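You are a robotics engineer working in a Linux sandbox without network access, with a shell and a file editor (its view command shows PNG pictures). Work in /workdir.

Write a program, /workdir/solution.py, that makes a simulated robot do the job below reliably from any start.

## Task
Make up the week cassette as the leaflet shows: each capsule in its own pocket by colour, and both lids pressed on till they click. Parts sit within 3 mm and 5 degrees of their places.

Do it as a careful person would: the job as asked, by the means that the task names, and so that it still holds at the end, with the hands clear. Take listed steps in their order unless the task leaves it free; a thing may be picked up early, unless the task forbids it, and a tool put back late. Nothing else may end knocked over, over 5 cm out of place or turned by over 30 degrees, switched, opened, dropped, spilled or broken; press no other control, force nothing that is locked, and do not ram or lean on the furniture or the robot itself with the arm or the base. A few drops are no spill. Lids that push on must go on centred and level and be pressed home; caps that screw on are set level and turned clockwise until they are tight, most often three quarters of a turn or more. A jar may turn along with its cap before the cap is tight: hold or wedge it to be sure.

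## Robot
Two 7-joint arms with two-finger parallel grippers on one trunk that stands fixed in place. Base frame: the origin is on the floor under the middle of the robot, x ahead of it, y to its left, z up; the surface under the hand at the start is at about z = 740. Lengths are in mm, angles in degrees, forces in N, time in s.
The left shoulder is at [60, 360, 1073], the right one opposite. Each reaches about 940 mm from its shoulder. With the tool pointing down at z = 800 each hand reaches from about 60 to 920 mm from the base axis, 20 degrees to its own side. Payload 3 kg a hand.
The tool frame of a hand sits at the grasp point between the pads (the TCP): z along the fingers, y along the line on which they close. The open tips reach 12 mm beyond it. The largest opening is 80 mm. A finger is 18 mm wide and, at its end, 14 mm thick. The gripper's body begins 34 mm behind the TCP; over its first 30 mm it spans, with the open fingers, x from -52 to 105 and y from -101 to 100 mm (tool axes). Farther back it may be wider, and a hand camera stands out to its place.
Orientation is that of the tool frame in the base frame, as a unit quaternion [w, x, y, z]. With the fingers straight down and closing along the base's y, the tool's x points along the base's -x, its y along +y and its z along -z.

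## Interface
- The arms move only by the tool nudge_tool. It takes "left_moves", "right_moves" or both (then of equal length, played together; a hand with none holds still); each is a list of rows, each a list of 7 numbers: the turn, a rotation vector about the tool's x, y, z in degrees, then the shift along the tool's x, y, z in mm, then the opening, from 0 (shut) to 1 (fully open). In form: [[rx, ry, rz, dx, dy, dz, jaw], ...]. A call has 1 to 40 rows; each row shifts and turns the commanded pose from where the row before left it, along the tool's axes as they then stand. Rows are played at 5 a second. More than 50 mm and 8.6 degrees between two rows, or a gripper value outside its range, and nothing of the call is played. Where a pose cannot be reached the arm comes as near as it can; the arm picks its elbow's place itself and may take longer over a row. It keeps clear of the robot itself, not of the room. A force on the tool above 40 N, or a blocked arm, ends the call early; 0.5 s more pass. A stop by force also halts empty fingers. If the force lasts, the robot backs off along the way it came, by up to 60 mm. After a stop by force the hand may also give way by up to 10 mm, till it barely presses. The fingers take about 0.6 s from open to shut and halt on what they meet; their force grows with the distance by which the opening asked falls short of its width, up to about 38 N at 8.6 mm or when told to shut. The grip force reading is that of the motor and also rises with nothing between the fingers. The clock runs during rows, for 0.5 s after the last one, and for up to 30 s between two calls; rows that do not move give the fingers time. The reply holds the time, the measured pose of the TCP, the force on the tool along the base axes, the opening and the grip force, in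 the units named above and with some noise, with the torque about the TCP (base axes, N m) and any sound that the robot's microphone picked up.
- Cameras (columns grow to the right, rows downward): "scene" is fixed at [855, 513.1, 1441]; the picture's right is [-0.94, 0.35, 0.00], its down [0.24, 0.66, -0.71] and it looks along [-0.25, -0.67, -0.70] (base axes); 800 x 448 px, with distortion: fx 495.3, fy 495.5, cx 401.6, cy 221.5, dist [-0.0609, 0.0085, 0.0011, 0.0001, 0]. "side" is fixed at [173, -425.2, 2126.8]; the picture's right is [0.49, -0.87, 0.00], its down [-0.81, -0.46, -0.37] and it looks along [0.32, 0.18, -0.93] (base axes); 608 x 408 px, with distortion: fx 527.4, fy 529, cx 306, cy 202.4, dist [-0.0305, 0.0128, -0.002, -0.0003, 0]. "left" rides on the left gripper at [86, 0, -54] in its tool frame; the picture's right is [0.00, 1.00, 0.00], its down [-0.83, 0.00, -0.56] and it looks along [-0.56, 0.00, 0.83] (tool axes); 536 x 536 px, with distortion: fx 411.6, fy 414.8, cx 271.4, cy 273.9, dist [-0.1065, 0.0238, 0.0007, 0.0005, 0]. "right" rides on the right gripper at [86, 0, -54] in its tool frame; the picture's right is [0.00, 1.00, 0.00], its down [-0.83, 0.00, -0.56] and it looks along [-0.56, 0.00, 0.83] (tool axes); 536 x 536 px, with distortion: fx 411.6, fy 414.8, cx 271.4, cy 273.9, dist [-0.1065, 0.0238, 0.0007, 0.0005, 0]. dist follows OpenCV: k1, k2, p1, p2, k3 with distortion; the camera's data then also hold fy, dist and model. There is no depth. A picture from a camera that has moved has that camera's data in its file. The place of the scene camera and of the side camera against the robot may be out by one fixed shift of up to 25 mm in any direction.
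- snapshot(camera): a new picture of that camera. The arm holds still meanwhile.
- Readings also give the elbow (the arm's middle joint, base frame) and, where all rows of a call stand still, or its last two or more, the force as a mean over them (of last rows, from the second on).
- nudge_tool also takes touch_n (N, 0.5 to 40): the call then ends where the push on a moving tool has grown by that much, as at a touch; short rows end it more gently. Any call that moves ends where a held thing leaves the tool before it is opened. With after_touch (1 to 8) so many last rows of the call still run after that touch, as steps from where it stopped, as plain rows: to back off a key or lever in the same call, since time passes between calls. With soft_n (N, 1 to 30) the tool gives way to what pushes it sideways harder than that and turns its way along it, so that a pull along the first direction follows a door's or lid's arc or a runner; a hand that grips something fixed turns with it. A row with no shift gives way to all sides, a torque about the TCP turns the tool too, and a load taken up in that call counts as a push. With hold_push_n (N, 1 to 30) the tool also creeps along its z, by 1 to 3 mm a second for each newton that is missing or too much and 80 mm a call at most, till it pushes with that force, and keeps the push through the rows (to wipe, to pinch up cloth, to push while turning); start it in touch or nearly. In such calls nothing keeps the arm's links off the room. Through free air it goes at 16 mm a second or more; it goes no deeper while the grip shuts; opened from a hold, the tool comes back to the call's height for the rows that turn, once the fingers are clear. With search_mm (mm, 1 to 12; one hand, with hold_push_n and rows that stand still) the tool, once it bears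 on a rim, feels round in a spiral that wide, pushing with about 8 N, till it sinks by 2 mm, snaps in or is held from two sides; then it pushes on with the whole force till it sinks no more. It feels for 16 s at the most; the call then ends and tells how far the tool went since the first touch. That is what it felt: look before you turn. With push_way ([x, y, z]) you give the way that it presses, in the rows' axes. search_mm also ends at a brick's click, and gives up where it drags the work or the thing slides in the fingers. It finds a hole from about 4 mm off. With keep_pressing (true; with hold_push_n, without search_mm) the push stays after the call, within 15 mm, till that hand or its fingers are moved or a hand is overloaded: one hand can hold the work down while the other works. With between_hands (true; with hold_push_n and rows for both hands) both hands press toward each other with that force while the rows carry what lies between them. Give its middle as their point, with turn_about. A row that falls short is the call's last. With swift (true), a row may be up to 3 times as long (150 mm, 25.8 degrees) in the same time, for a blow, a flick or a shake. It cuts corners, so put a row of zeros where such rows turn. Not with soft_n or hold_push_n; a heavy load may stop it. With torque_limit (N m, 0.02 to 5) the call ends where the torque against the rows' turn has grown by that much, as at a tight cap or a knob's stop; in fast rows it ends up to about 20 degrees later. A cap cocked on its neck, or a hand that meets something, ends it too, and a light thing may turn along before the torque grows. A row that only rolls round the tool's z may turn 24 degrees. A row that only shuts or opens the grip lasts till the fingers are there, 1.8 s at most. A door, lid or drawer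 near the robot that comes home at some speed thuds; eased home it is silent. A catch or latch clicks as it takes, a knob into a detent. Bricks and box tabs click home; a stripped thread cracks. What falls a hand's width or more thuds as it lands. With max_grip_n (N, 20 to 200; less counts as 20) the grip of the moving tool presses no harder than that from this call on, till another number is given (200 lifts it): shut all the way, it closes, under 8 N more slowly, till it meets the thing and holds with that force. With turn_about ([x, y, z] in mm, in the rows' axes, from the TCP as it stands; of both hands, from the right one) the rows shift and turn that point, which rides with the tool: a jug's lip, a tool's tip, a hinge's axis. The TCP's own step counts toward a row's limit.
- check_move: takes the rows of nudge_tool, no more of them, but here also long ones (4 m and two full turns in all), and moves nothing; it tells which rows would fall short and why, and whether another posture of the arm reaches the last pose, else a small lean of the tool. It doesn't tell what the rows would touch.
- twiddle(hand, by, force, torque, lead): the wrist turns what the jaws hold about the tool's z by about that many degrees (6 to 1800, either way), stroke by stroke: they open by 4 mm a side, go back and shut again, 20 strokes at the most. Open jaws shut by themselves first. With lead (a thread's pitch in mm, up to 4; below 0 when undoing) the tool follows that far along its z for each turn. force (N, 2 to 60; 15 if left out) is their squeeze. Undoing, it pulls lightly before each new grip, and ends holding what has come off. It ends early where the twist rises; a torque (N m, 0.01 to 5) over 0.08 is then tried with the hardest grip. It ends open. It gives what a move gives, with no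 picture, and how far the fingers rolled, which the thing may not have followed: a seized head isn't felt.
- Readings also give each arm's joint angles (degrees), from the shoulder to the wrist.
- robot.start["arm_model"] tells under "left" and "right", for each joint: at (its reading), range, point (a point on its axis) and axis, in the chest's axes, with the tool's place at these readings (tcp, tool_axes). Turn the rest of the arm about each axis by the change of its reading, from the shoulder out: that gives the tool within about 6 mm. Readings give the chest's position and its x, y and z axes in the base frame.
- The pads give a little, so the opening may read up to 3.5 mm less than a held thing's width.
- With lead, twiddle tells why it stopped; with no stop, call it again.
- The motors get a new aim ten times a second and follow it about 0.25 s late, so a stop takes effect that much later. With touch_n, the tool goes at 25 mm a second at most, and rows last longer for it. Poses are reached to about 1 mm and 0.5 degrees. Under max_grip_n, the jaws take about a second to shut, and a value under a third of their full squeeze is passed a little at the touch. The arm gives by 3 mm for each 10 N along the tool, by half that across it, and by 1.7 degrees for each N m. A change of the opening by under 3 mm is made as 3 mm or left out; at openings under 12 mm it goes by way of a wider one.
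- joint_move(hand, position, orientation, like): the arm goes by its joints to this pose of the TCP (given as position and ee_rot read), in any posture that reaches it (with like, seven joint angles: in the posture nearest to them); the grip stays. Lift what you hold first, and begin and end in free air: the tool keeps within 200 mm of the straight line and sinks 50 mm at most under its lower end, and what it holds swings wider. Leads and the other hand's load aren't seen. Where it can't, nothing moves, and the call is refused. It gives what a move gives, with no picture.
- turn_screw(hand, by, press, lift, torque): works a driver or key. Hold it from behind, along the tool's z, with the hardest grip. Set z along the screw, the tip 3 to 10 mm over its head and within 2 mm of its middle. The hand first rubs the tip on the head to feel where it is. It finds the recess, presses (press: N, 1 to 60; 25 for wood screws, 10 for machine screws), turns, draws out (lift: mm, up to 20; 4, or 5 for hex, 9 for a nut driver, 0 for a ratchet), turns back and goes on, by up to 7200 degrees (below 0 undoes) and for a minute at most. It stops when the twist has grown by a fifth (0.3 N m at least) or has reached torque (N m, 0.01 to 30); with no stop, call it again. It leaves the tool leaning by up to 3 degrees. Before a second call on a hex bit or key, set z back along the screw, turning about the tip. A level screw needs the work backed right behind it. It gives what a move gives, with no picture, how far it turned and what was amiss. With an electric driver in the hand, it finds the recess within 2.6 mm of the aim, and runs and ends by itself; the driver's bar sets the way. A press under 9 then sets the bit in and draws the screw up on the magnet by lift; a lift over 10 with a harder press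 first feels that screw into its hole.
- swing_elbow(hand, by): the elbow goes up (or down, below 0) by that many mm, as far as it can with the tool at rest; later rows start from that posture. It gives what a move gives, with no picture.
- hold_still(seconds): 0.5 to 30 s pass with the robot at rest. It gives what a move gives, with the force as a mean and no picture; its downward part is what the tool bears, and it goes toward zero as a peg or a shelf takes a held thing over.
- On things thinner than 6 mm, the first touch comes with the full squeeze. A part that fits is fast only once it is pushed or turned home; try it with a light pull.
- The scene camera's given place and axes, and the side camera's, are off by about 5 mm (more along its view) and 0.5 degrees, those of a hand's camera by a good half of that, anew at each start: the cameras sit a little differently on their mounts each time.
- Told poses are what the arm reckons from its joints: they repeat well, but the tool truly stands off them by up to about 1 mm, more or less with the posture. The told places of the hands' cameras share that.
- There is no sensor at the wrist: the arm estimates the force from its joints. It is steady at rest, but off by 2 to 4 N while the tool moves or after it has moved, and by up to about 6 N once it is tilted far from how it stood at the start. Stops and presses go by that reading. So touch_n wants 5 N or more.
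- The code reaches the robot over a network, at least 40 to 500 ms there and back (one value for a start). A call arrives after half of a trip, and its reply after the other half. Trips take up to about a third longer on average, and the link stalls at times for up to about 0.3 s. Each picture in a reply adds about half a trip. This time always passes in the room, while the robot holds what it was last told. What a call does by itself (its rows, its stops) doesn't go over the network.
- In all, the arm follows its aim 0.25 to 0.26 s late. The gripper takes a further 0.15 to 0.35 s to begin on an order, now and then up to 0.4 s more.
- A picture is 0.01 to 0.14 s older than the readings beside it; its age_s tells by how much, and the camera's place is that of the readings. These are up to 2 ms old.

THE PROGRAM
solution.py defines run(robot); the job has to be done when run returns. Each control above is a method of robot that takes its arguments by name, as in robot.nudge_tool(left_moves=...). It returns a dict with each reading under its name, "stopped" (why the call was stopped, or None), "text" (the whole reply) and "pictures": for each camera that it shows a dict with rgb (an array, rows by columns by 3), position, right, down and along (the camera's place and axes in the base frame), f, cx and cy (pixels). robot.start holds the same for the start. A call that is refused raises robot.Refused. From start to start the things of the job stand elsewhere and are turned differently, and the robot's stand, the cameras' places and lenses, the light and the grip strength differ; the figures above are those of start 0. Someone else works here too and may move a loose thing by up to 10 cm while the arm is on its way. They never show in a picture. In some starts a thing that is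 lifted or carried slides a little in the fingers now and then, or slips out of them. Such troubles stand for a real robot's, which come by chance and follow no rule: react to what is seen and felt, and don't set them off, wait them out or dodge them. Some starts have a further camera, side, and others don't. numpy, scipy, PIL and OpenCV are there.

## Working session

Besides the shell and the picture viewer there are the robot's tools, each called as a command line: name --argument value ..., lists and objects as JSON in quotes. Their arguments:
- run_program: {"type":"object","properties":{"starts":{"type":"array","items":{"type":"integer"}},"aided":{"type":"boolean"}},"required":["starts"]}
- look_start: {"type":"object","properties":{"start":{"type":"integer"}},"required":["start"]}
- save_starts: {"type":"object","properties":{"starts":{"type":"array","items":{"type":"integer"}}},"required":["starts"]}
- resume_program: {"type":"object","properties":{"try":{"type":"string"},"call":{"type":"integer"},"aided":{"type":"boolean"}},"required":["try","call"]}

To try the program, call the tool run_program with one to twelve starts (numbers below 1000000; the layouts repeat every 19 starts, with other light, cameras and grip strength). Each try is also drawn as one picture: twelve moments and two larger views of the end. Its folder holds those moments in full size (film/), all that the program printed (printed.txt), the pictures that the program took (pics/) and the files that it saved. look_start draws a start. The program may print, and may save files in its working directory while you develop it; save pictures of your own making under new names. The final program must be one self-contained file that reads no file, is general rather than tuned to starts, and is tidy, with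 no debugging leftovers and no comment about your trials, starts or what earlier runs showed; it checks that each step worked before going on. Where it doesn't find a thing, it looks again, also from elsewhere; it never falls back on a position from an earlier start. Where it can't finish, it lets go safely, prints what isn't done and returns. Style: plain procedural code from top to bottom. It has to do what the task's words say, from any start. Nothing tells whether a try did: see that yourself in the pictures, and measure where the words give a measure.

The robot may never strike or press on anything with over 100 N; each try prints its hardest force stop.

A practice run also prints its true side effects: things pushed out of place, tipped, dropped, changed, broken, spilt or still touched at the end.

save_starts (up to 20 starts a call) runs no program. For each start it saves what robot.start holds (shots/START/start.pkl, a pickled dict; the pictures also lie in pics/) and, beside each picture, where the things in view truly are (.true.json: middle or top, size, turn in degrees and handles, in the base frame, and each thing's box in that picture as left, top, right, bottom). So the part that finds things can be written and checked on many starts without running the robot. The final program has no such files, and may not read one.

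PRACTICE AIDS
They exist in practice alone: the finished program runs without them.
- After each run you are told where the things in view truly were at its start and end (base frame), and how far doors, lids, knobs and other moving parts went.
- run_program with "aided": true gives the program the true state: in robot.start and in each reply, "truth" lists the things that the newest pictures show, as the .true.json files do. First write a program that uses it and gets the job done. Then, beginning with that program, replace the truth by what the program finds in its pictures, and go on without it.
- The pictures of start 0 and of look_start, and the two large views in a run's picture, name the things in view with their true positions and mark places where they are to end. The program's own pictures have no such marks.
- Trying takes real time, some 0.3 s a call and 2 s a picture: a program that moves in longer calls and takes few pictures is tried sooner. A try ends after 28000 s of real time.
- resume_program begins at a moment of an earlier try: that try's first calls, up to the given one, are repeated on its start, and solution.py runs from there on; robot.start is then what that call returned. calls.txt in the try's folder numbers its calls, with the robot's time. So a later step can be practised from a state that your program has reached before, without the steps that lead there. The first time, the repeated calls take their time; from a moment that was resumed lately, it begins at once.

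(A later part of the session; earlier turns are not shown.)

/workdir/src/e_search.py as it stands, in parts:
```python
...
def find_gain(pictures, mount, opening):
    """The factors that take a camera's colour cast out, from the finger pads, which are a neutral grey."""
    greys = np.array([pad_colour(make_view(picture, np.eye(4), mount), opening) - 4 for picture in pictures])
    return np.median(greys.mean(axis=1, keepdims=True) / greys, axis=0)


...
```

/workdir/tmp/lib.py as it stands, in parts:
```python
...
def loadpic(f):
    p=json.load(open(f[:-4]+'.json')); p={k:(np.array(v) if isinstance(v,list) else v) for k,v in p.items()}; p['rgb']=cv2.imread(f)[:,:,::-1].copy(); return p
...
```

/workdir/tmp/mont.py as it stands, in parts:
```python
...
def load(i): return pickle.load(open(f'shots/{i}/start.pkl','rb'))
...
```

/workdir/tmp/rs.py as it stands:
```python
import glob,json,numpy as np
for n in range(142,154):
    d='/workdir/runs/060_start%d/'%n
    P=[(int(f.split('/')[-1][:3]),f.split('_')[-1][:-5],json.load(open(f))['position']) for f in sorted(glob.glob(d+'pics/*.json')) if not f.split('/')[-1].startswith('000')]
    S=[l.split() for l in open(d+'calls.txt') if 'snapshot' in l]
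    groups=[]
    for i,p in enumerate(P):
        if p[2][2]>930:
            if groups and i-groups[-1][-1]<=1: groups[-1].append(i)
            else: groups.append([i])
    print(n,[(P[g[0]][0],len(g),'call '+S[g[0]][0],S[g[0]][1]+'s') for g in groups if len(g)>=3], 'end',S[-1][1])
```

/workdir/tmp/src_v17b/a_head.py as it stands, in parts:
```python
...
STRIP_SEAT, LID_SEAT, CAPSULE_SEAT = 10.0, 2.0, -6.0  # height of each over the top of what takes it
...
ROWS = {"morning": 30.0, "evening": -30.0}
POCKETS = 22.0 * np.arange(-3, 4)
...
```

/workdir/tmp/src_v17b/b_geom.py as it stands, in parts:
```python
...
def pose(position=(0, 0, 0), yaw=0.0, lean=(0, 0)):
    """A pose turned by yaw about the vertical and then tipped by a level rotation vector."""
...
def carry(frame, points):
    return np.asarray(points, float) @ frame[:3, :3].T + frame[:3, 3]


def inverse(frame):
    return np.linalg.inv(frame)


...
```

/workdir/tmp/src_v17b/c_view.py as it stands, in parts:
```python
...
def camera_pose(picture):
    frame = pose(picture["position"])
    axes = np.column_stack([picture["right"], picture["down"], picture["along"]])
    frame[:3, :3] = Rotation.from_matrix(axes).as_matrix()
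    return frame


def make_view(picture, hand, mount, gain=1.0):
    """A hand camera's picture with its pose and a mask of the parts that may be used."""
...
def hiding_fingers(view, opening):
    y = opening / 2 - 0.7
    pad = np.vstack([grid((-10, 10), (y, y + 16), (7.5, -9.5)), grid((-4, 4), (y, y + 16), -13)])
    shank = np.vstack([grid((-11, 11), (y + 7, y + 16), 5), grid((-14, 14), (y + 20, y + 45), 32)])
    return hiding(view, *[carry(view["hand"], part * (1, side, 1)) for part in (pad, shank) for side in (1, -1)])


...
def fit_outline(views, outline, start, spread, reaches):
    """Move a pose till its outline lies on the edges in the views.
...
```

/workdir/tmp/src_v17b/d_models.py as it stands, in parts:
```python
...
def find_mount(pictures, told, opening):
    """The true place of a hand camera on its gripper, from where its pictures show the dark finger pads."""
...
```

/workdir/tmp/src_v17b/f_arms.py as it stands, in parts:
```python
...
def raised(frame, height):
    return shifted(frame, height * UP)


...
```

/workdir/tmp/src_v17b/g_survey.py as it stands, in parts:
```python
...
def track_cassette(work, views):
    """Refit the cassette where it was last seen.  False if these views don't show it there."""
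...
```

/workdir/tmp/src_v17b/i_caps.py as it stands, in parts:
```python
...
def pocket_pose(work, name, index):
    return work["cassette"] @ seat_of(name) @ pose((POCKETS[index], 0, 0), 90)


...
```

run_program --starts '[207,208,209,210,211,212,213,214,215,216,217,223]'

```text
start 207: the program ran to its end; ended at 1322 s after 742 calls; force stops 0; side effects: none; picture: runs/077_start207/film.png
truly, at the start (base frame, mm): week cassette middle [708.0, -140.0, 747.0], turned -179.0 degrees; morning strip middle [510.0, -499.0, 749.0], turned 101.0 degrees; moringa capsule middle [603.0, 177.0, 749.0], turned 97.0 degrees; beetroot capsule middle [742.0, 165.0, 749.0], turned 4.0 degrees; moringa capsule middle [476.0, 78.0, 745.0], turned -145.0 degrees; beetroot capsule middle [739.0, 134.0, 749.0], turned 9.0 degrees; moringa capsule middle [595.0, 48.0, 749.0], turned -55.0 degrees; calcium capsule middle [802.0, 162.0, 749.0], turned -10.0 degrees; calcium capsule middle [799.0, 112.0, 749.0], turned 4.0 degrees; evening strip middle [692.0, -415.0, 753.0], turned -93.0 degrees; black seed capsule middle [665.0, 260.0, 749.0], turned 18.0 degrees; calcium capsule middle [804.0, 212.0, 749.0], turned -3.0 degrees; black seed capsule middle [682.0, 167.0, 749.0], turned -10.0 degrees; beetroot capsule middle [722.0, 235.0, 749.0], turned -58.0 degrees; black seed capsule middle [679.0, 117.0, 749.0], turned -10.0 degrees; moringa capsule middle [565.0, 268.0, 746.0], turned -145.0 degrees
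truly, at the end (base frame, mm): week cassette middle [709.0, -141.0, 747.0], turned -179.0 degrees; morning strip middle [713.0, -171.0, 755.0], turned -179.0 degrees; moringa capsule middle [776.0, -170.0, 758.0], turned 91.0 degrees; beetroot capsule middle [708.0, -172.0, 758.0], turned -89.0 degrees; moringa capsule middle [731.0, -171.0, 758.0], turned -89.0 degrees; beetroot capsule middle [708.0, -110.0, 758.0], turned -89.0 degrees; moringa capsule middle [686.0, -170.0, 758.0], turned -89.0 degrees; calcium capsule middle [642.0, -174.0, 758.0], turned -89.0 degrees; calcium capsule middle [752.0, -111.0, 758.0], turned -89.0 degrees; evening strip middle [712.0, -110.0, 755.0], turned -179.0 degrees; black seed capsule middle [643.0, -111.0, 758.0], turned -90.0 degrees; calcium capsule middle [666.0, -172.0, 758.0], turned -89.0 degrees; black seed capsule middle [687.0, -111.0, 758.0], turned -86.0 degrees; beetroot capsule middle [754.0, -169.0, 758.0], turned -88.0 degrees; black seed capsule middle [731.0, -109.0, 758.0], turned -88.0 degrees; moringa capsule middle [665.0, -112.0, 758.0], turned 91.0 degrees
The cassette is made up and both lids have clicked.

start 208: the program ran to its end; ended at 1065 s after 593 calls; force stops 0; side effects: none; picture: runs/077_start208/film.png
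truly, at the start (base frame, mm): week cassette middle [652.0, -243.0, 747.0], turned 148.0 degrees; morning strip middle [488.0, -477.0, 749.0], turned 94.0 degrees; moringa capsule middle [520.0, 116.0, 745.0], turned 81.0 degrees; beetroot capsule middle [750.0, 76.0, 749.0], turned 78.0 degrees; moringa capsule middle [625.0, 50.0, 749.0], turned 0.0 degrees; beetroot capsule middle [756.0, 26.0, 749.0], turned -158.0 degrees; moringa capsule middle [537.0, 7.0, 745.0], turned -146.0 degrees; calcium capsule middle [805.0, 100.0, 749.0], turned -7.0 degrees; calcium capsule middle [812.0, 19.0, 749.0], turned -55.0 degrees; evening strip middle [681.0, -508.0, 753.0], turned -89.0 degrees; black seed capsule middle [685.0, 150.0, 749.0], turned -7.0 degrees; calcium capsule middle [822.0, 159.0, 749.0], turned -176.0 degrees; black seed capsule middle [685.0, 100.0, 749.0], turned -7.0 degrees; beetroot capsule middle [722.0, 156.0, 749.0], turned -76.0 degrees; black seed capsule middle [667.0, 31.0, 749.0], turned -165.0 degrees; moringa capsule middle [652.0, 133.0, 749.0], turned 99.0 degrees
truly, at the end (base frame, mm): week cassette middle [651.0, -242.0, 747.0], turned 149.0 degrees; morning strip middle [638.0, -270.0, 755.0], turned 149.0 degrees; moringa capsule middle [691.0, -302.0, 758.0], turned 58.0 degrees; beetroot capsule middle [635.0, -268.0, 758.0], turned 59.0 degrees; moringa capsule middle [615.0, -258.0, 758.0], turned 58.0 degrees; beetroot capsule middle [672.0, -291.0, 758.0], turned -121.0 degrees; moringa capsule middle [653.0, -279.0, 758.0], turned -123.0 degrees; calcium capsule middle [598.0, -245.0, 758.0], turned -121.0 degrees; calcium capsule middle [702.0, -240.0, 758.0], turned -122.0 degrees; evening strip middle [669.0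, -219.0, 755.0], turned 149.0 degrees; black seed capsule middle [609.0, -183.0, 758.0], turned -120.0 degrees; calcium capsule middle [576.0, -234.0, 758.0], turned 59.0 degrees; black seed capsule middle [647.0, -205.0, 758.0], turned 58.0 degrees; beetroot capsule middle [666.0, -218.0, 758.0], turned -121.0 degrees; black seed capsule middle [723.0, -251.0, 758.0], turned -122.0 degrees; moringa capsule middle [628.0, -193.0, 758.0], turned 58.0 degrees
The cassette is made up and both lids have clicked.

start 209: the program ran to its end; ended at 1001 s after 546 calls; force stops 0; side effects: none; picture: runs/077_start209/film.png
truly, at the start (base frame, mm): week cassette middle [664.0, -187.0, 747.0], turned -128.0 degrees; morning strip middle [565.0, -492.0, 753.0], turned -83.0 degrees; moringa capsule middle [553.0, 101.0, 749.0], turned 134.0 degrees; beetroot capsule middle [709.0, 103.0, 749.0], turned 7.0 degrees; moringa capsule middle [426.0, -61.0, 745.0], turned 52.0 degrees; beetroot capsule middle [709.0, 37.0, 749.0], turned 118.0 degrees; moringa capsule middle [516.0, -32.0, 745.0], turned -88.0 degrees; calcium capsule middle [769.0, 102.0, 749.0], turned -7.0 degrees; calcium capsule middle [762.0, 9.0, 749.0], turned 123.0 degrees; evening strip middle [633.0, -484.0, 753.0], turned -83.0 degrees; black seed capsule middle [628.0, 186.0, 749.0], turned 77.0 degrees; calcium capsule middle [746.0, 199.0, 749.0], turned 0.0 degrees; black seed capsule middle [649.0, 103.0, 749.0], turned -7.0 degrees; beetroot capsule middle [710.0, 153.0, 749.0], turned -7.0 degrees; black seed capsule middle [652.0, 35.0, 749.0], turned 5.0 degrees; moringa capsule middle [584.0, 173.0, 749.0], turned 109.0 degrees
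truly, at the end (base frame, mm): week cassette middle [665.0, -187.0, 747.0], turned -128.0 degrees; morning strip middle [692.0, -202.0, 755.0], turned -128.0 degrees; moringa capsule middle [676.0, -222.0, 758.0], turned 142.0 degrees; beetroot capsule middle [690.0, -205.0, 758.0], turned 142.0 degrees; moringa capsule middle [702.0, -188.0, 758.0], turned 143.0 degrees; beetroot capsule middle [715.0, -169.0, 758.0], turned 142.0 degrees; moringa capsule middle [613.0, -202.0, 758.0], turned -38.0 degrees; calcium capsule middle [650.0, -257.0, 758.0], turned -38.0 degrees; calcium capsule middle [662.0, -239.0, 758.0], turned 142.0 degrees; evening strip middle [643.0, -165.0, 755.0], turned -128.0 degrees; black seed capsule middle [652.0, -150.0, 758.0], turned 142.0 degrees; calcium capsule middle [666.0, -133.0, 758.0], turned -36.0 degrees; black seed capsule middle [625.0, -186.0, 758.0], turned -38.0 degrees; beetroot capsule middle [638.0, -168.0, 758.0], turned -38.0 degrees; black seed capsule middle [599.0, -219.0, 758.0], turned 143.0 degrees; moringa capsule middle [730.0, -153.0, 758.0], turned 142.0 degrees
The cassette is made up and both lids have clicked.

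start 210: the program ran to its end; ended at 1064 s after 599 calls; force stops 0; side effects: none; picture: runs/077_start210/film.png
truly, at the start (base frame, mm): week cassette middle [618.0, -96.0, 747.0], turned 158.0 degrees; morning strip middle [423.0, -302.0, 749.0], turned -106.0 degrees; moringa capsule middle [578.0, 199.0, 749.0], turned 128.0 degrees; beetroot capsule middle [700.0, 222.0, 749.0], turned 10.0 degrees; moringa capsule middle [576.0, 145.0, 749.0], turned 6.0 degrees; beetroot capsule middle [702.0, 172.0, 749.0], turned 10.0 degrees; moringa capsule middle [480.0, 160.0, 745.0], turned 169.0 degrees; calcium capsule middle [760.0, 225.0, 749.0], turned -4.0 degrees; calcium capsule middle [768.0, 153.0, 749.0], turned 46.0 degrees; evening strip middle [640.0, -367.0, 753.0], turned -88.0 degrees; black seed capsule middle [638.0, 269.0, 749.0], turned -4.0 degrees; calcium capsule middle [722.0, 312.0, 749.0], turned 172.0 degrees; black seed capsule middle [652.0, 221.0, 749.0], turned 113.0 degrees; beetroot capsule middle [698.0, 272.0, 749.0], turned -4.0 degrees; black seed capsule middle [642.0, 170.0, 749.0], turned -4.0 degrees; moringa capsule middle [402.0, 120.0, 745.0], turned -68.0 degrees
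truly, at the end (base frame, mm): week cassette middle [619.0, -96.0, 747.0], turned 158.0 degrees; morning strip middle [611.0, -126.0, 755.0], turned 158.0 degrees; moringa capsule middle [628.0, -134.0, 758.0], turned 68.0 degrees; beetroot capsule middle [607.0, -126.0, 758.0], turned -112.0 degrees; moringa capsule middle [588.0, -52.0, 758.0], turned -112.0 degrees; beetroot capsule middle [630.0, -67.0, 758.0], turned -112.0 degrees; moringa capsule middle [587.0, -118.0, 758.0], turned 68.0 degrees; calcium capsule middle [565.0, -108.0, 758.0], turned -112.0 degrees; calcium capsule middle [545.0, -101.0, 758.0], turned -112.0 degrees; evening strip middle [633.0, -70.0, 755.0], turned 158.0 degrees; black seed capsule middle [650.0, -76.0, 758.0], turned -112.0 degrees; calcium capsule middle [671.0, -84.0, 758.0], turned 68.0 degrees; black seed capsule middle [690.0, -94.0, 758.0], turned 68.0 degrees; beetroot capsule middle [648.0, -141.0, 758.0], turned -112.0 degrees; black seed capsule middle [609.0, -59.0, 758.0], turned -111.0 degrees; moringa capsule middle [667.0, -151.0, 758.0], turned -112.0 degrees
The cassette is made up and both lids have clicked.

start 211: the program ran to its end; ended at 912 s after 567 calls; force stops 0; side effects: none; picture: runs/077_start211/film.png
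truly, at the start (base frame, mm): week cassette middle [681.0, -155.0, 747.0], turned -66.0 degrees; morning strip middle [429.0, -335.0, 749.0], turned 106.0 degrees; moringa capsule middle [476.0, 53.0, 745.0], turned 43.0 degrees; beetroot capsule middle [687.0, 172.0, 749.0], turned 12.0 degrees; moringa capsule middle [586.0, 115.0, 749.0], turned -21.0 degrees; beetroot capsule middle [705.0, 109.0, 749.0], turned 104.0 degrees; moringa capsule middle [606.0, 46.0, 749.0], turned -77.0 degrees; calcium capsule middle [747.0, 177.0, 749.0], turned -2.0 degrees; calcium capsule middle [768.0, 109.0, 749.0], turned -179.0 degrees; evening strip middle [631.0, -421.0, 753.0], turned -90.0 degrees; black seed capsule middle [623.0, 216.0, 749.0], turned -2.0 degrees; calcium capsule middle [718.0, 262.0, 749.0], turned 94.0 degrees; black seed capsule middle [639.0, 166.0, 749.0], turned -105.0 degrees; beetroot capsule middle [683.0, 222.0, 749.0], turned -2.0 degrees; black seed capsule middle [632.0, 117.0, 749.0], turned -2.0 degrees; moringa capsule middle [556.0, 177.0, 749.0], turned -173.0 degrees
truly, at the end (base frame, mm): week cassette middle [683.0, -156.0, 747.0], turned -65.0 degrees; morning strip middle [709.0, -140.0, 755.0], turned -65.0 degrees; moringa capsule middle [700.0, -124.0, 758.0], turned 24.0 degrees; beetroot capsule middle [658.0, -168.0, 758.0], turned -155.0 degrees; moringa capsule middle [719.0, -164.0, 758.0], turned -156.0 degrees; beetroot capsule middle [691.0, -103.0, 758.0], turned 24.0 degrees; moringa capsule middle [683.0, -84.0, 758.0], turned -155.0 degrees; calcium capsule middle [637.0, -129.0, 758.0], turned -156.0 degrees; calcium capsule middle [729.0, -183.0, 758.0], turned -154.0 degrees; evening strip middle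 [655.0, -165.0, 755.0], turned -65.0 degrees; black seed capsule middle [685.0, -229.0, 758.0], turned 24.0 degrees; calcium capsule middle [737.0, -203.0, 758.0], turned 24.0 degrees; black seed capsule middle [648.0, -149.0, 758.0], turned -156.0 degrees; beetroot capsule middle [711.0, -144.0, 758.0], turned -155.0 degrees; black seed capsule middle [629.0, -109.0, 758.0], turned 24.0 degrees; moringa capsule middle [676.0, -208.0, 758.0], turned -156.0 degrees
The cassette is made up and both lids have clicked.

start 212: the program ran to its end; ended at 1132 s after 646 calls; force stops 0; side effects: none; picture: runs/077_start212/film.png
truly, at the start (base frame, mm): week cassette middle [643.0, -177.0, 747.0], turned -100.0 degrees; morning strip middle [441.0, -377.0, 749.0], turned 88.0 degrees; moringa capsule middle [580.0, 119.0, 749.0], turned 0.0 degrees; beetroot capsule middle [700.0, 120.0, 749.0], turned 7.0 degrees; moringa capsule middle [486.0, 113.0, 745.0], turned -13.0 degrees; beetroot capsule middle [724.0, 69.0, 749.0], turned -59.0 degrees; moringa capsule middle [500.0, 13.0, 745.0], turned 49.0 degrees; calcium capsule middle [760.0, 120.0, 749.0], turned -7.0 degrees; calcium capsule middle [760.0, 70.0, 749.0], turned 7.0 degrees; evening strip middle [636.0, -501.0, 753.0], turned -92.0 degrees; black seed capsule middle [639.0, 169.0, 749.0], turned -7.0 degrees; calcium capsule middle [744.0, 176.0, 749.0], turned 156.0 degrees; black seed capsule middle [640.0, 119.0, 749.0], turned -7.0 degrees; beetroot capsule middle [683.0, 151.0, 749.0], turned -159.0 degrees; black seed capsule middle [655.0, 86.0, 749.0], turned 133.0 degrees; moringa capsule middle [602.0, 199.0, 749.0], turned -97.0 degrees
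truly, at the end (base frame, mm): week cassette middle [644.0, -177.0, 747.0], turned -100.0 degrees; morning strip middle [675.0, -179.0, 755.0], turned -100.0 degrees; moringa capsule middle [669.0, -204.0, 758.0], turned -10.0 degrees; beetroot capsule middle [674.0, -184.0, 758.0], turned -11.0 degrees; moringa capsule middle [677.0, -162.0, 758.0], turned 169.0 degrees; beetroot capsule middle [683.0, -141.0, 758.0], turned 170.0 degrees; moringa capsule middle [684.0, -117.0, 758.0], turned -11.0 degrees; calcium capsule middle [622.0, -127.0, 758.0], turned -10.0 degrees; calcium capsule middle [665.0, -227.0, 758.0], turned -10.0 degrees; evening strip middle [616.0, -168.0, 755.0], turned -100.0 degrees; black seed capsule middle [611.0, -193.0, 758.0], turned -10.0 degrees; calcium capsule middle [663.0, -247.0, 758.0], turned -10.0 degrees; black seed capsule middle [603.0, -236.0, 758.0], turned 170.0 degrees; beetroot capsule middle [614.0, -171.0, 758.0], turned 170.0 degrees; black seed capsule middle [619.0, -149.0, 758.0], turned 170.0 degrees; moringa capsule middle [607.0, -216.0, 758.0], turned -9.0 degrees
The cassette is made up and both lids have clicked.

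start 213: the program ran to its end; ended at 1009 s after 569 calls; force stops 0; side effects: none; picture: runs/077_start213/film.png
truly, at the start (base frame, mm): week cassette middle [656.0, -113.0, 747.0], turned 163.0 degrees; morning strip middle [561.0, -366.0, 753.0], turned -92.0 degrees; moringa capsule middle [456.0, 232.0, 745.0], turned 48.0 degrees; beetroot capsule middle [707.0, 206.0, 749.0], turned 7.0 degrees; moringa capsule middle [500.0, 144.0, 745.0], turned 148.0 degrees; beetroot capsule middle [706.0, 156.0, 749.0], turned 7.0 degrees; moringa capsule middle [498.0, 67.0, 745.0], turned -4.0 degrees; calcium capsule middle [785.0, 202.0, 749.0], turned 31.0 degrees; calcium capsule middle [773.0, 118.0, 749.0], turned -45.0 degrees; evening strip middle [629.0, -368.0, 753.0], turned -92.0 degrees; black seed capsule middle [647.0, 290.0, 749.0], turned 56.0 degrees; calcium capsule middle [739.0, 292.0, 749.0], turned -86.0 degrees; black seed capsule middle [669.0, 194.0, 749.0], turned 133.0 degrees; beetroot capsule middle [707.0, 256.0, 749.0], turned -7.0 degrees; black seed capsule middle [646.0, 156.0, 749.0], turned -7.0 degrees; moringa capsule middle [497.0, 284.0, 745.0], turned 59.0 degrees
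truly, at the end (base frame, mm): week cassette middle [654.0, -114.0, 747.0], turned 163.0 degrees; morning strip middle [649.0, -144.0, 755.0], turned 164.0 degrees; moringa capsule middle [708.0, -161.0, 758.0], turned 73.0 degrees; beetroot capsule middle [645.0, -143.0, 758.0], turned -106.0 degrees; moringa capsule middle [666.0, -147.0, 758.0], turned 74.0 degrees; beetroot capsule middle [663.0, -85.0, 758.0], turned -107.0 degrees; moringa capsule middle [621.0, -73.0, 758.0], turned -107.0 degrees; calcium capsule middle [705.0, -98.0, 758.0], turned -110.0 degrees; calcium capsule middle [581.0, -125.0, 758.0], turned -106.0 degrees; evening strip middle [666.0, -87.0, 755.0], turned 163.0 degrees; black seed capsule middle [599.0, -66.0, 758.0], turned 74.0 degrees; calcium capsule middle [603.0, -130.0, 758.0], turned -106.0 degrees; black seed capsule middle [725.0, -103.0, 758.0], turned 73.0 degrees; beetroot capsule middle [688.0, -154.0, 758.0], turned -106.0 degrees; black seed capsule middle [641.0, -81.0, 758.0], turned -107.0 degrees; moringa capsule middle [624.0, -136.0, 758.0], turned 73.0 degrees
The cassette is made up and both lids have clicked.

start 214: the program ran to its end; ended at 997 s after 530 calls; force stops 0; side effects: none; picture: runs/077_start214/film.png
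truly, at the start (base frame, mm): week cassette middle [693.0, -38.0, 747.0], turned 2.0 degrees; morning strip middle [615.0, -303.0, 753.0], turned -86.0 degrees; moringa capsule middle [557.0, 247.0, 745.0], turned -18.0 degrees; beetroot capsule middle [728.0, 273.0, 749.0], turned 166.0 degrees; moringa capsule middle [593.0, 186.0, 749.0], turned 26.0 degrees; beetroot capsule middle [745.0, 200.0, 749.0], turned 7.0 degrees; moringa capsule middle [531.0, 115.0, 745.0], turned 26.0 degrees; calcium capsule middle [805.0, 250.0, 749.0], turned -7.0 degrees; calcium capsule middle [792.0, 224.0, 749.0], turned 15.0 degrees; evening strip middle [683.0, -299.0, 753.0], turned -86.0 degrees; black seed capsule middle [679.0, 333.0, 749.0], turned 123.0 degrees; calcium capsule middle [762.0, 345.0, 749.0], turned -156.0 degrees; black seed capsule middle [685.0, 250.0, 749.0], turned -7.0 degrees; beetroot capsule middle [745.0, 300.0, 749.0], turned -7.0 degrees; black seed capsule middle [685.0, 200.0, 749.0], turned -7.0 degrees; moringa capsule middle [491.0, 198.0, 745.0], turned -138.0 degrees
truly, at the end (base frame, mm): week cassette middle [696.0, -37.0, 747.0], turned 1.0 degrees; morning strip middle [691.0, -8.0, 755.0], turned 1.0 degrees; moringa capsule middle [674.0, -7.0, 758.0], turned -89.0 degrees; beetroot capsule middle [696.0, -8.0, 758.0], turned 90.0 degrees; moringa capsule middle [741.0, -65.0, 758.0], turned 91.0 degrees; beetroot capsule middle [651.0, -9.0, 758.0], turned -88.0 degrees; moringa capsule middle [717.0, -7.0, 758.0], turned 92.0 degrees; calcium capsule middle [762.0, -8.0, 758.0], turned -89.0 degrees; calcium capsule middle [738.0, -6.0, 758.0], turned -89.0 degrees; evening strip middle [693.0, -67.0, 755.0], turned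 1.0 degrees; black seed capsule middle [630.0, -67.0, 758.0], turned 92.0 degrees; calcium capsule middle [653.0, -66.0, 758.0], turned 91.0 degrees; black seed capsule middle [675.0, -67.0, 758.0], turned -86.0 degrees; beetroot capsule middle [698.0, -66.0, 758.0], turned -89.0 degrees; black seed capsule middle [720.0, -68.0, 758.0], turned -89.0 degrees; moringa capsule middle [628.0, -10.0, 758.0], turned -88.0 degrees
The cassette is made up and both lids have clicked.

start 215: the program ran to its end; ended at 927 s after 547 calls; force stops 0; side effects: none; picture: runs/077_start215/film.png
truly, at the start (base frame, mm): week cassette middle [665.0, -183.0, 747.0], turned -152.0 degrees; morning strip middle [463.0, -428.0, 749.0], turned -100.0 degrees; moringa capsule middle [547.0, 136.0, 745.0], turned 38.0 degrees; beetroot capsule middle [752.0, 111.0, 749.0], turned -24.0 degrees; moringa capsule middle [503.0, -53.0, 745.0], turned -100.0 degrees; beetroot capsule middle [727.0, 28.0, 749.0], turned 102.0 degrees; moringa capsule middle [545.0, -53.0, 745.0], turned -40.0 degrees; calcium capsule middle [795.0, 108.0, 749.0], turned 137.0 degrees; calcium capsule middle [805.0, 50.0, 749.0], turned 7.0 degrees; evening strip middle [674.0, -458.0, 753.0], turned -103.0 degrees; black seed capsule middle [685.0, 150.0, 749.0], turned -7.0 degrees; calcium capsule middle [786.0, 172.0, 749.0], turned -125.0 degrees; black seed capsule middle [685.0, 100.0, 749.0], turned -7.0 degrees; beetroot capsule middle [745.0, 150.0, 749.0], turned -7.0 degrees; black seed capsule middle [685.0, 50.0, 749.0], turned -7.0 degrees; moringa capsule middle [606.0, 146.0, 749.0], turned -168.0 degrees
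truly, at the end (base frame, mm): week cassette middle [670.0, -180.0, 747.0], turned -152.0 degrees; morning strip middle [687.0, -205.0, 755.0], turned -152.0 degrees; moringa capsule middle [702.0, -196.0, 758.0], turned 118.0 degrees; beetroot capsule middle [682.0, -207.0, 758.0], turned -62.0 degrees; moringa capsule middle [743.0, -176.0, 758.0], turned -62.0 degrees; beetroot capsule middle [724.0, -187.0, 758.0], turned 118.0 degrees; moringa capsule middle [665.0, -216.0, 758.0], turned -62.0 degrees; calcium capsule middle [625.0, -236.0, 758.0], turned 118.0 degrees; calcium capsule middle [694.0, -132.0, 758.0], turned -62.0 degrees; evening strip middle [659.0, -153.0, 755.0], turned -152.0 degrees; black seed capsule middle [675.0, -144.0, 758.0], turned -62.0 degrees; calcium capsule middle [643.0, -227.0, 758.0], turned -62.0 degrees; black seed capsule middle [635.0, -166.0, 758.0], turned -62.0 degrees; beetroot capsule middle [654.0, -154.0, 758.0], turned -62.0 degrees; black seed capsule middle [597.0, -184.0, 758.0], turned -62.0 degrees; moringa capsule middle [616.0, -176.0, 758.0], turned 117.0 degrees
The cassette is made up and both lids have clicked.

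start 216: the program ran to its end; ended at 868 s after 505 calls; force stops 0; side effects: none; picture: runs/077_start216/film.png
truly, at the start (base frame, mm): week cassette middle [676.0, -114.0, 747.0], turned 159.0 degrees; morning strip middle [450.0, -265.0, 749.0], turned 119.0 degrees; moringa capsule middle [603.0, 214.0, 749.0], turned 102.0 degrees; beetroot capsule middle [698.0, 224.0, 749.0], turned 11.0 degrees; moringa capsule middle [556.0, 179.0, 749.0], turned 114.0 degrees; beetroot capsule middle [715.0, 187.0, 749.0], turned 45.0 degrees; moringa capsule middle [606.0, 74.0, 749.0], turned 88.0 degrees; calcium capsule middle [757.0, 228.0, 749.0], turned -3.0 degrees; calcium capsule middle [785.0, 194.0, 749.0], turned -155.0 degrees; evening strip middle [649.0, -376.0, 753.0], turned -90.0 degrees; black seed capsule middle [643.0, 253.0, 749.0], turned 154.0 degrees; calcium capsule middle [754.0, 278.0, 749.0], turned 4.0 degrees; black seed capsule middle [638.0, 220.0, 749.0], turned -3.0 degrees; beetroot capsule middle [690.0, 311.0, 749.0], turned -166.0 degrees; black seed capsule middle [658.0, 152.0, 749.0], turned -41.0 degrees; moringa capsule middle [452.0, 305.0, 745.0], turned 158.0 degrees
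truly, at the end (base frame, mm): week cassette middle [679.0, -115.0, 747.0], turned 159.0 degrees; morning strip middle [672.0, -145.0, 755.0], turned 159.0 degrees; moringa capsule middle [647.0, -136.0, 758.0], turned 70.0 degrees; beetroot capsule middle [669.0, -143.0, 758.0], turned -112.0 degrees; moringa capsule middle [650.0, -70.0, 758.0], turned 69.0 degrees; beetroot capsule middle [708.0, -160.0, 758.0], turned 68.0 degrees; moringa capsule middle [729.0, -167.0, 758.0], turned 68.0 degrees; calcium capsule middle [626.0, -128.0, 758.0], turned -110.0 degrees; calcium capsule middle [733.0, -102.0, 758.0], turned 69.0 degrees; evening strip middle [694.0, -88.0, 755.0], turned 159.0 degrees; black seed capsule middle [670.0, -79.0, 758.0], turned 67.0 degrees; calcium capsule middle [606.0, -119.0, 758.0], turned -111.0 degrees; black seed capsule middle [629.0, -64.0, 758.0], turned -111.0 degrees; beetroot capsule middle [690.0, -88.0, 758.0], turned 69.0 degrees; black seed capsule middle [710.0, -93.0, 758.0], turned -111.0 degrees; moringa capsule middle [689.0, -153.0, 758.0], turned 69.0 degrees
The cassette is made up and both lids have clicked.

start 217: the program ran to its end; ended at 1060 s after 531 calls; force stops 0; side effects: none; picture: runs/077_start217/film.png
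truly, at the start (base frame, mm): week cassette middle [601.0, -214.0, 747.0], turned 176.0 degrees; morning strip middle [550.0, -454.0, 753.0], turned -98.0 degrees; moringa capsule middle [559.0, 145.0, 749.0], turned 125.0 degrees; beetroot capsule middle [695.0, 150.0, 749.0], turned 7.0 degrees; moringa capsule middle [465.0, 20.0, 745.0], turned -69.0 degrees; beetroot capsule middle [695.0, 100.0, 749.0], turned 7.0 degrees; moringa capsule middle [508.0, -10.0, 745.0], turned 85.0 degrees; calcium capsule middle [721.0, 125.0, 749.0], turned 178.0 degrees; calcium capsule middle [755.0, 100.0, 749.0], turned 7.0 degrees; evening strip middle [618.0, -463.0, 753.0], turned -98.0 degrees; black seed capsule middle [625.0, 243.0, 749.0], turned 147.0 degrees; calcium capsule middle [779.0, 244.0, 750.0], turned -73.0 degrees; black seed capsule middle [623.0, 175.0, 749.0], turned -130.0 degrees; beetroot capsule middle [695.0, 200.0, 749.0], turned -7.0 degrees; black seed capsule middle [635.0, 100.0, 749.0], turned -7.0 degrees; moringa capsule middle [552.0, 244.0, 750.0], turned 73.0 degrees
truly, at the end (base frame, mm): week cassette middle [603.0, -214.0, 747.0], turned 176.0 degrees; morning strip middle [604.0, -244.0, 755.0], turned 176.0 degrees; moringa capsule middle [623.0, -245.0, 758.0], turned 86.0 degrees; beetroot capsule middle [604.0, -183.0, 758.0], turned -94.0 degrees; moringa capsule middle [666.0, -246.0, 758.0], turned -94.0 degrees; beetroot capsule middle [644.0, -245.0, 758.0], turned 87.0 degrees; moringa capsule middle [579.0, -241.0, 758.0], turned 86.0 degrees; calcium capsule middle [557.0, -239.0, 758.0], turned 86.0 degrees; calcium capsule middle [535.0, -239.0, 758.0], turned -93.0 degrees; evening strip middle [609.0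, -184.0, 755.0], turned 176.0 degrees; black seed capsule middle [540.0, -179.0, 758.0], turned 86.0 degrees; calcium capsule middle [650.0, -187.0, 758.0], turned -94.0 degrees; black seed capsule middle [584.0, -182.0, 758.0], turned -93.0 degrees; beetroot capsule middle [600.0, -245.0, 758.0], turned -92.0 degrees; black seed capsule middle [628.0, -186.0, 758.0], turned -94.0 degrees; moringa capsule middle [561.0, -180.0, 758.0], turned 85.0 degrees
The cassette is made up and both lids have clicked.

start 223: the program ran to its end; ended at 966 s after 561 calls; force stops 0; side effects: none; picture: runs/077_start223/film.png
truly, at the start (base frame, mm): week cassette middle [753.0, -87.0, 747.0], turned 148.0 degrees; morning strip middle [457.0, -398.0, 749.0], turned -69.0 degrees; moringa capsule middle [531.0, 186.0, 745.0], turned -78.0 degrees; beetroot capsule middle [745.0, 200.0, 749.0], turned 7.0 degrees; moringa capsule middle [494.0, 78.0, 745.0], turned -130.0 degrees; beetroot capsule middle [783.0, 116.0, 749.0], turned -143.0 degrees; moringa capsule middle [625.0, 100.0, 749.0], turned 0.0 degrees; calcium capsule middle [825.0, 214.0, 749.0], turned 91.0 degrees; calcium capsule middle [805.0, 150.0, 749.0], turned 7.0 degrees; evening strip middle [689.0, -385.0, 753.0], turned -93.0 degrees; black seed capsule middle [690.0, 230.0, 749.0], turned -6.0 degrees; calcium capsule middle [805.0, 250.0, 749.0], turned 0.0 degrees; black seed capsule middle [685.0, 200.0, 749.0], turned -7.0 degrees; beetroot capsule middle [763.0, 289.0, 749.0], turned -23.0 degrees; black seed capsule middle [665.0, 167.0, 749.0], turned 98.0 degrees; moringa capsule middle [536.0, 251.0, 745.0], turned -117.0 degrees
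truly, at the end (base frame, mm): week cassette middle [755.0, -87.0, 747.0], turned 148.0 degrees; morning strip middle [744.0, -115.0, 755.0], turned 148.0 degrees; moringa capsule middle [797.0, -147.0, 758.0], turned -122.0 degrees; beetroot capsule middle [779.0, -136.0, 758.0], turned -122.0 degrees; moringa capsule middle [759.0, -124.0, 758.0], turned -122.0 degrees; beetroot capsule middle [741.0, -112.0, 758.0], turned 58.0 degrees; moringa capsule middle [722.0, -101.0, 758.0], turned 58.0 degrees; calcium capsule middle [809.0, -86.0, 758.0], turned 59.0 degrees; calcium capsule middle [684.0, -77.0, 758.0], turned -120.0 degrees; evening strip middle [775.0, -63.0, 755.0], turned 148.0 degrees; black seed capsule middle [753.0, -48.0, 758.0], turned -121.0 degrees; calcium capsule middle [704.0, -90.0, 758.0], turned -122.0 degrees; black seed capsule middle [716.0, -26.0, 758.0], turned -120.0 degrees; beetroot capsule middle [772.0, -60.0, 758.0], turned -122.0 degrees; black seed capsule middle [828.0, -97.0, 758.0], turned 58.0 degrees; moringa capsule middle [735.0, -37.0, 758.0], turned -121.0 degrees
The cassette is made up and both lids have clicked.
```

```bash
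cd /workdir && cat > tmp/end077.txt <<'E'
207 709 -141 -179 713 -171 -179 712 -110 -179 776 -170 91 708 -172 -89 731 -171 -89 708 -110 -89 686 -170 -89 642 -174 -89 752 -111 -89 643 -111 -90 666 -172 -89 687 -111 -86 754 -169 -88 731 -109 -88 665 -112 91
208 651 -242 149 638 -270 149 669 -219 149 691 -302 58 635 -268 59 615 -258 58 672 -291 -121 653 -279 -123 598 -245 -121 702 -240 -122 609 -183 -120 576 -234 59 647 -205 58 666 -218 -121 723 -251 -122 628 -193 58
209 665 -187 -128 692 -202 -128 643 -165 -128 676 -222 142 690 -205 142 702 -188 143 715 -169 142 613 -202 -38 650 -257 -38 662 -239 142 652 -150 142 666 -133 -36 625 -186 -38 638 -168 -38 599 -219 143 730 -153 142
210 619 -96 158 611 -126 158 633 -70 158 628 -134 68 607 -126 -112 588 -52 -112 630 -67 -112 587 -118 68 565 -108 -112 545 -101 -112 650 -76 -112 671 -84 68 690 -94 68 648 -141 -112 609 -59 -111 667 -151 -112
211 683 -156 -65 709 -140 -65 655 -165 -65 700 -124 24 658 -168 -155 719 -164 -156 691 -103 24 683 -84 -155 637 -129 -156 729 -183 -154 685 -229 24 737 -203 24 648 -149 -156 711 -144 -155 629 -109 24 676 -208 -156
212 644 -177 -100 675 -179 -100 616 -168 -100 669 -204 -10 674 -184 -11 677 -162 169 683 -141 170 684 -117 -11 622 -127 -10 665 -227 -10 611 -193 -10 663 -247 -10 603 -236 170 614 -171 170 619 -149 170 607 -216 -9
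213 654 -114 163 649 -144 164 666 -87 163 708 -161 73 645 -143 -106 666 -147 74 663 -85 -107 621 -73 -107 705 -98 -110 581 -125 -106 599 -66 74 603 -130 -106 725 -103 73 688 -154 -106 641 -81 -107 624 -136 73
214 696 -37 1 691 -8 1 693 -67 1 674 -7 -89 696 -8 90 741 -65 91 651 -9 -88 717 -7 92 762 -8 -89 738 -6 -89 630 -67 92 653 -66 91 675 -67 -86 698 -66 -89 720 -68 -89 628 -10 -88
215 670 -180 -152 687 -205 -152 659 -153 -152 702 -196 118 682 -207 -62 743 -176 -62 724 -187 118 665 -216 -62 625 -236 118 694 -132 -62 675 -144 -62 643 -227 -62 635 -166 -62 654 -154 -62 597 -184 -62 616 -176 117
216 679 -115 159 672 -145 159 694 -88 159 647 -136 70 669 -143 -112 650 -70 69 708 -160 68 729 -167 68 626 -128 -110 733 -102 69 670 -79 67 606 -119 -111 629 -64 -111 690 -88 69 710 -93 -111 689 -153 69
217 603 -214 176 604 -244 176 609 -184 176 623 -245 86 604 -183 -94 666 -246 -94 644 -245 87 579 -241 86 557 -239 86 535 -239 -93 540 -179 86 650 -187 -94 584 -182 -93 600 -245 -92 628 -186 -94 561 -180 85
223 755 -87 148 744 -115 148 775 -63 148 797 -147 -122 779 -136 -122 759 -124 -122 741 -112 58 722 -101 58 809 -86 59 684 -77 -120 753 -48 -121 704 -90 -122 716 -26 -120 772 -60 -122 828 -97 58 735 -37 -121
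E
python3 tmp/jd.py < tmp/end077.txt
cat tmp/ends3.py; python3 tmp/ends3.py 077; sed -e 's/range(142,154)/[*range(207,218),223]/; s/060_start/077_start/' tmp/rs.py > tmp/rs77.py; python3 tmp/rs77.py; grep -n "suppress" solution.py
```

```text
207 strips 1.0 mm 0 deg | capsules worst 2.4 (to strip 2.0) mm, 3 deg max |dx| 1.6 |dy| 1.8 wrong [] pockets 13
208 strips 1.1 mm 0 deg | capsules worst 3.0 (to strip 2.0) mm, 2 deg max |dx| 2.4 |dy| 2.3 wrong [] pockets 13
209 strips 1.0 mm 0 deg | capsules worst 3.4 (to strip 2.5) mm, 2 deg max |dx| 1.8 |dy| 3.0 wrong [] pockets 13
210 strips 1.0 mm 0 deg | capsules worst 3.1 (to strip 2.3) mm, 1 deg max |dx| 1.6 |dy| 3.0 wrong [] pockets 13
211 strips 0.9 mm 0 deg | capsules worst 2.3 (to strip 1.6) mm, 1 deg max |dx| 1.0 |dy| 2.3 wrong [] pockets 13
212 strips 1.1 mm 0 deg | capsules worst 2.8 (to strip 2.0) mm, 1 deg max |dx| 1.8 |dy| 2.2 wrong [] pockets 13
213 strips 0.8 mm 1 deg | capsules worst 2.2 (to strip 2.1) mm, 3 deg max |dx| 1.3 |dy| 2.2 wrong [] pockets 13
214 strips 1.0 mm 0 deg | capsules worst 2.4 (to strip 1.8) mm, 3 deg max |dx| 1.5 |dy| 2.2 wrong [] pockets 13
215 strips 1.4 mm 0 deg | capsules worst 2.6 (to strip 2.2) mm, 1 deg max |dx| 2.3 |dy| 1.7 wrong [] pockets 13
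216 strips 0.7 mm 0 deg | capsules worst 2.3 (to strip 1.7) mm, 2 deg max |dx| 1.8 |dy| 1.9 wrong [] pockets 13
217 strips 0.9 mm 0 deg | capsules worst 2.6 (to strip 2.3) mm, 2 deg max |dx| 1.2 |dy| 2.5 wrong [] pockets 13
223 strips 1.6 mm 0 deg | capsules worst 2.6 (to strip 1.8) mm, 2 deg max |dx| 2.3 |dy| 2.0 wrong [] pockets 13
import sys,glob,json,cv2,numpy as np
run,file=sys.argv[1],sys.argv[2]
ends={int(l.split()[0]):list(map(float,l.split()[1:4])) for l in open(file)}
tiles=[]
for n,(x,y,yaw) in ends.items():
    d='runs/%s_start%d/'%(run,n); im=cv2.imread(sorted(glob.glob(d+'film/*.png'))[-1])
    c=json.load(open(d+'pics/000_scene.json')); R=np.array([c['right'],c['down'],c['along']]); h0,w0=cv2.imread(d+'pics/000_scene.png').shape[:2]
    s=min(im.shape[1]/w0,im.shape[0]/h0); ox=(im.shape[1]-s*w0)/2; oy=(im.shape[0]-s*h0)/2
    u,v=np.meshgrid(np.linspace(-135,135,400),np.linspace(92,-92,272)); a=np.radians(yaw)
    P=np.stack([x+u*np.cos(a)-v*np.sin(a),y+u*np.sin(a)+v*np.cos(a),u*0+764],-1)
    q=(P-c['position'])@R.T; px,py=q[...,0]/q[...,2],q[...,1]/q[...,2]; r2=px**2+py**2; k=1+c['dist'][0]*r2+c['dist'][1]*r2**2
    t=cv2.remap(im,(ox+s*(c['f']*px*k+c['cx'])).astype('f4'),(oy+s*(c['fy']*py*k+c['cy'])).astype('f4'),cv2.INTER_CUBIC)
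    cv2.putText(t,str(n),(4,18),0,.6,(0,255,255),2); tiles.append(t)
while len(tiles)%3: tiles.append(tiles[0]*0)
cv2.imwrite('tmp/o.png',np.vstack([np.hstack(tiles[i:i+3]) for i in range(0,len(tiles),3)]))
207 [(5, 20, 'call 4', '6.0s'), (122, 9, 'call 103', '219.5s'), (547, 9, 'call 503', '934.0s'), (587, 9, 'call 541', '1010.6s')] end 1312.0
208 [(5, 11, 'call 4', '5.5s'), (480, 9, 'call 432', '796.7s')] end 1056.0
209 [(5, 11, 'call 4', '5.3s')] end 994.1
210 [(5, 11, 'call 4', '6.1s'), (51, 9, 'call 42', '88.2s'), (133, 9, 'call 112', '226.8s')] end 1055.3
211 [(5, 11, 'call 4', '5.4s'), (582, 3, 'call 534', '870.9s'), (594, 3, 'call 546', '884.2s')] end 905.0
212 [(5, 20, 'call 4', '5.8s'), (499, 9, 'call 453', '852.6s')] end 1125.8
213 [(5, 11, 'call 4', '5.8s'), (134, 9, 'call 111', '202.0s')] end 1001.0
214 [(5, 11, 'call 4', '6.1s')] end 987.6
215 [(5, 11, 'call 4', '5.8s')] end 919.8
216 [(5, 11, 'call 4', '6.2s')] end 859.5
217 [(5, 11, 'call 4', '6.1s')] end 1052.1
223 [(5, 11, 'call 4', '5.7s')] end 958.4
8:from contextlib import suppress
886:        with suppress(robot.Refused):Traceback (most recent call last):
  File "/workdir/tmp/ends3.py", line 2, in <module>
    run,file=sys.argv[1],sys.argv[2]
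                         ~~~~~~~~^^^
IndexError: list index out of range
```

View /workdir/tmp/o.png

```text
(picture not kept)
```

```bash
cd /workdir && python3 tmp/ends3.py 077 tmp/end077.txt && cat > tmp/m77.py <<'E'
exec(open('/workdir/tmp/lib.py').read())
M=pickle.load(open('tmp/mounts.pkl','rb'))
num=lambda f:int(f.split('/')[-1].split('_')[0])
ends={int(l.split()[0]):np.array(l.split()[1:],float).reshape(-1,3) for l in open('tmp/end077.txt')}
for n in map(int,sys.argv[1:]):
    e=ends[n]; C=pose((*e[0,:2],754),e[0,2]); T={}
    for t in e[3:]:
        p=carry(inverse(C),(*t[:2],754)); r='morning' if p[1]>0 else 'evening'; i=int(round(p[0]/22))+3; T[r,i]=p[:2]-(POCKETS[i],ROWS[r])
    fs=sorted(glob.glob('runs/077_start%d/pics/*.png'%n),key=num); h='left' if 'left' in fs[-1] else 'right'
    F=[f for f in fs if num(f)>0 and h in f]; told=M[0,h][0]; P=[loadpic(f) for f in F[:3 if h=='left' else 6]]
    mount,sh=find_mount(P,told,80); gain=find_gain(P,mount,80); print(n,h,round(sh,2)); res={}
    for f in F[-14:]:
        p=loadpic(f); v=hiding_fingers(make_view(p,camera_pose(p)@inverse(told),mount,gain),80)
        w=dict(cassette=C,seated=set(ROWS))
        if not track_cassette(w,[v]): continue
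        for r in ROWS:
            for i in range(7):
                pk=raised(pocket_pose(w,r,i),CAPSULE_SEAT); eye=carry(inverse(pk),v['camera'][:3,3])
                if abs(eye[1])>14 or np.linalg.norm(eye)>175 or i==3: continue
                fr,s,_=max((fit_outline([v],capsule_outline,pk@pose((a,0,0)),(2,1,.1,.01,.01,2),(2,1.5,1)) for a in (0,1.5,-1.5)),key=merit_of)
                if s>.8: res.setdefault((r,i),[]).append(carry(inverse(w['cassette']),fr[:3,3])[:2]-(POCKETS[i],ROWS[r]))
    for k in sorted(T):
        if np.hypot(*T[k])>2.3 or k in res and np.hypot(*np.mean(res[k],0))>2.3: print('  ',k,'truth',T[k].round(1),round(np.hypot(*T[k]),1),'pictures',[x.round(1).tolist() for x in res.get(k,[])])
    print('   measured',len(res),'worst',max(np.hypot(*np.mean(x,0)) for x in res.values()).round(1))
E
python3 tmp/m77.py 208 209 210
```

```text
208 right 1.0Traceback (most recent call last):
  File "/workdir/tmp/m77.py", line 20, in <module>
    fr,s,_=max((fit_outline([v],capsule_outline,pk@pose((a,0,0)),(2,1,.1,.01,.01,2),(2,1.5,1)) for a in (0,1.5,-1.5)),key=merit_of)
           ~~~^^^^^^^^^^^^^^^^^^^^^^^^^^^^^^^^^^^^^^^^^^^^^^^^^^^^^^^^^^^^^^^^^^^^^^^^^^^^^^^^^^^^^^^^^^^^^^^^^^^^^^^^^^^^^^^^^^^^^
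ValueError: The truth value of an array with more than one element is ambiguous. Use a.any() or a.all()
```

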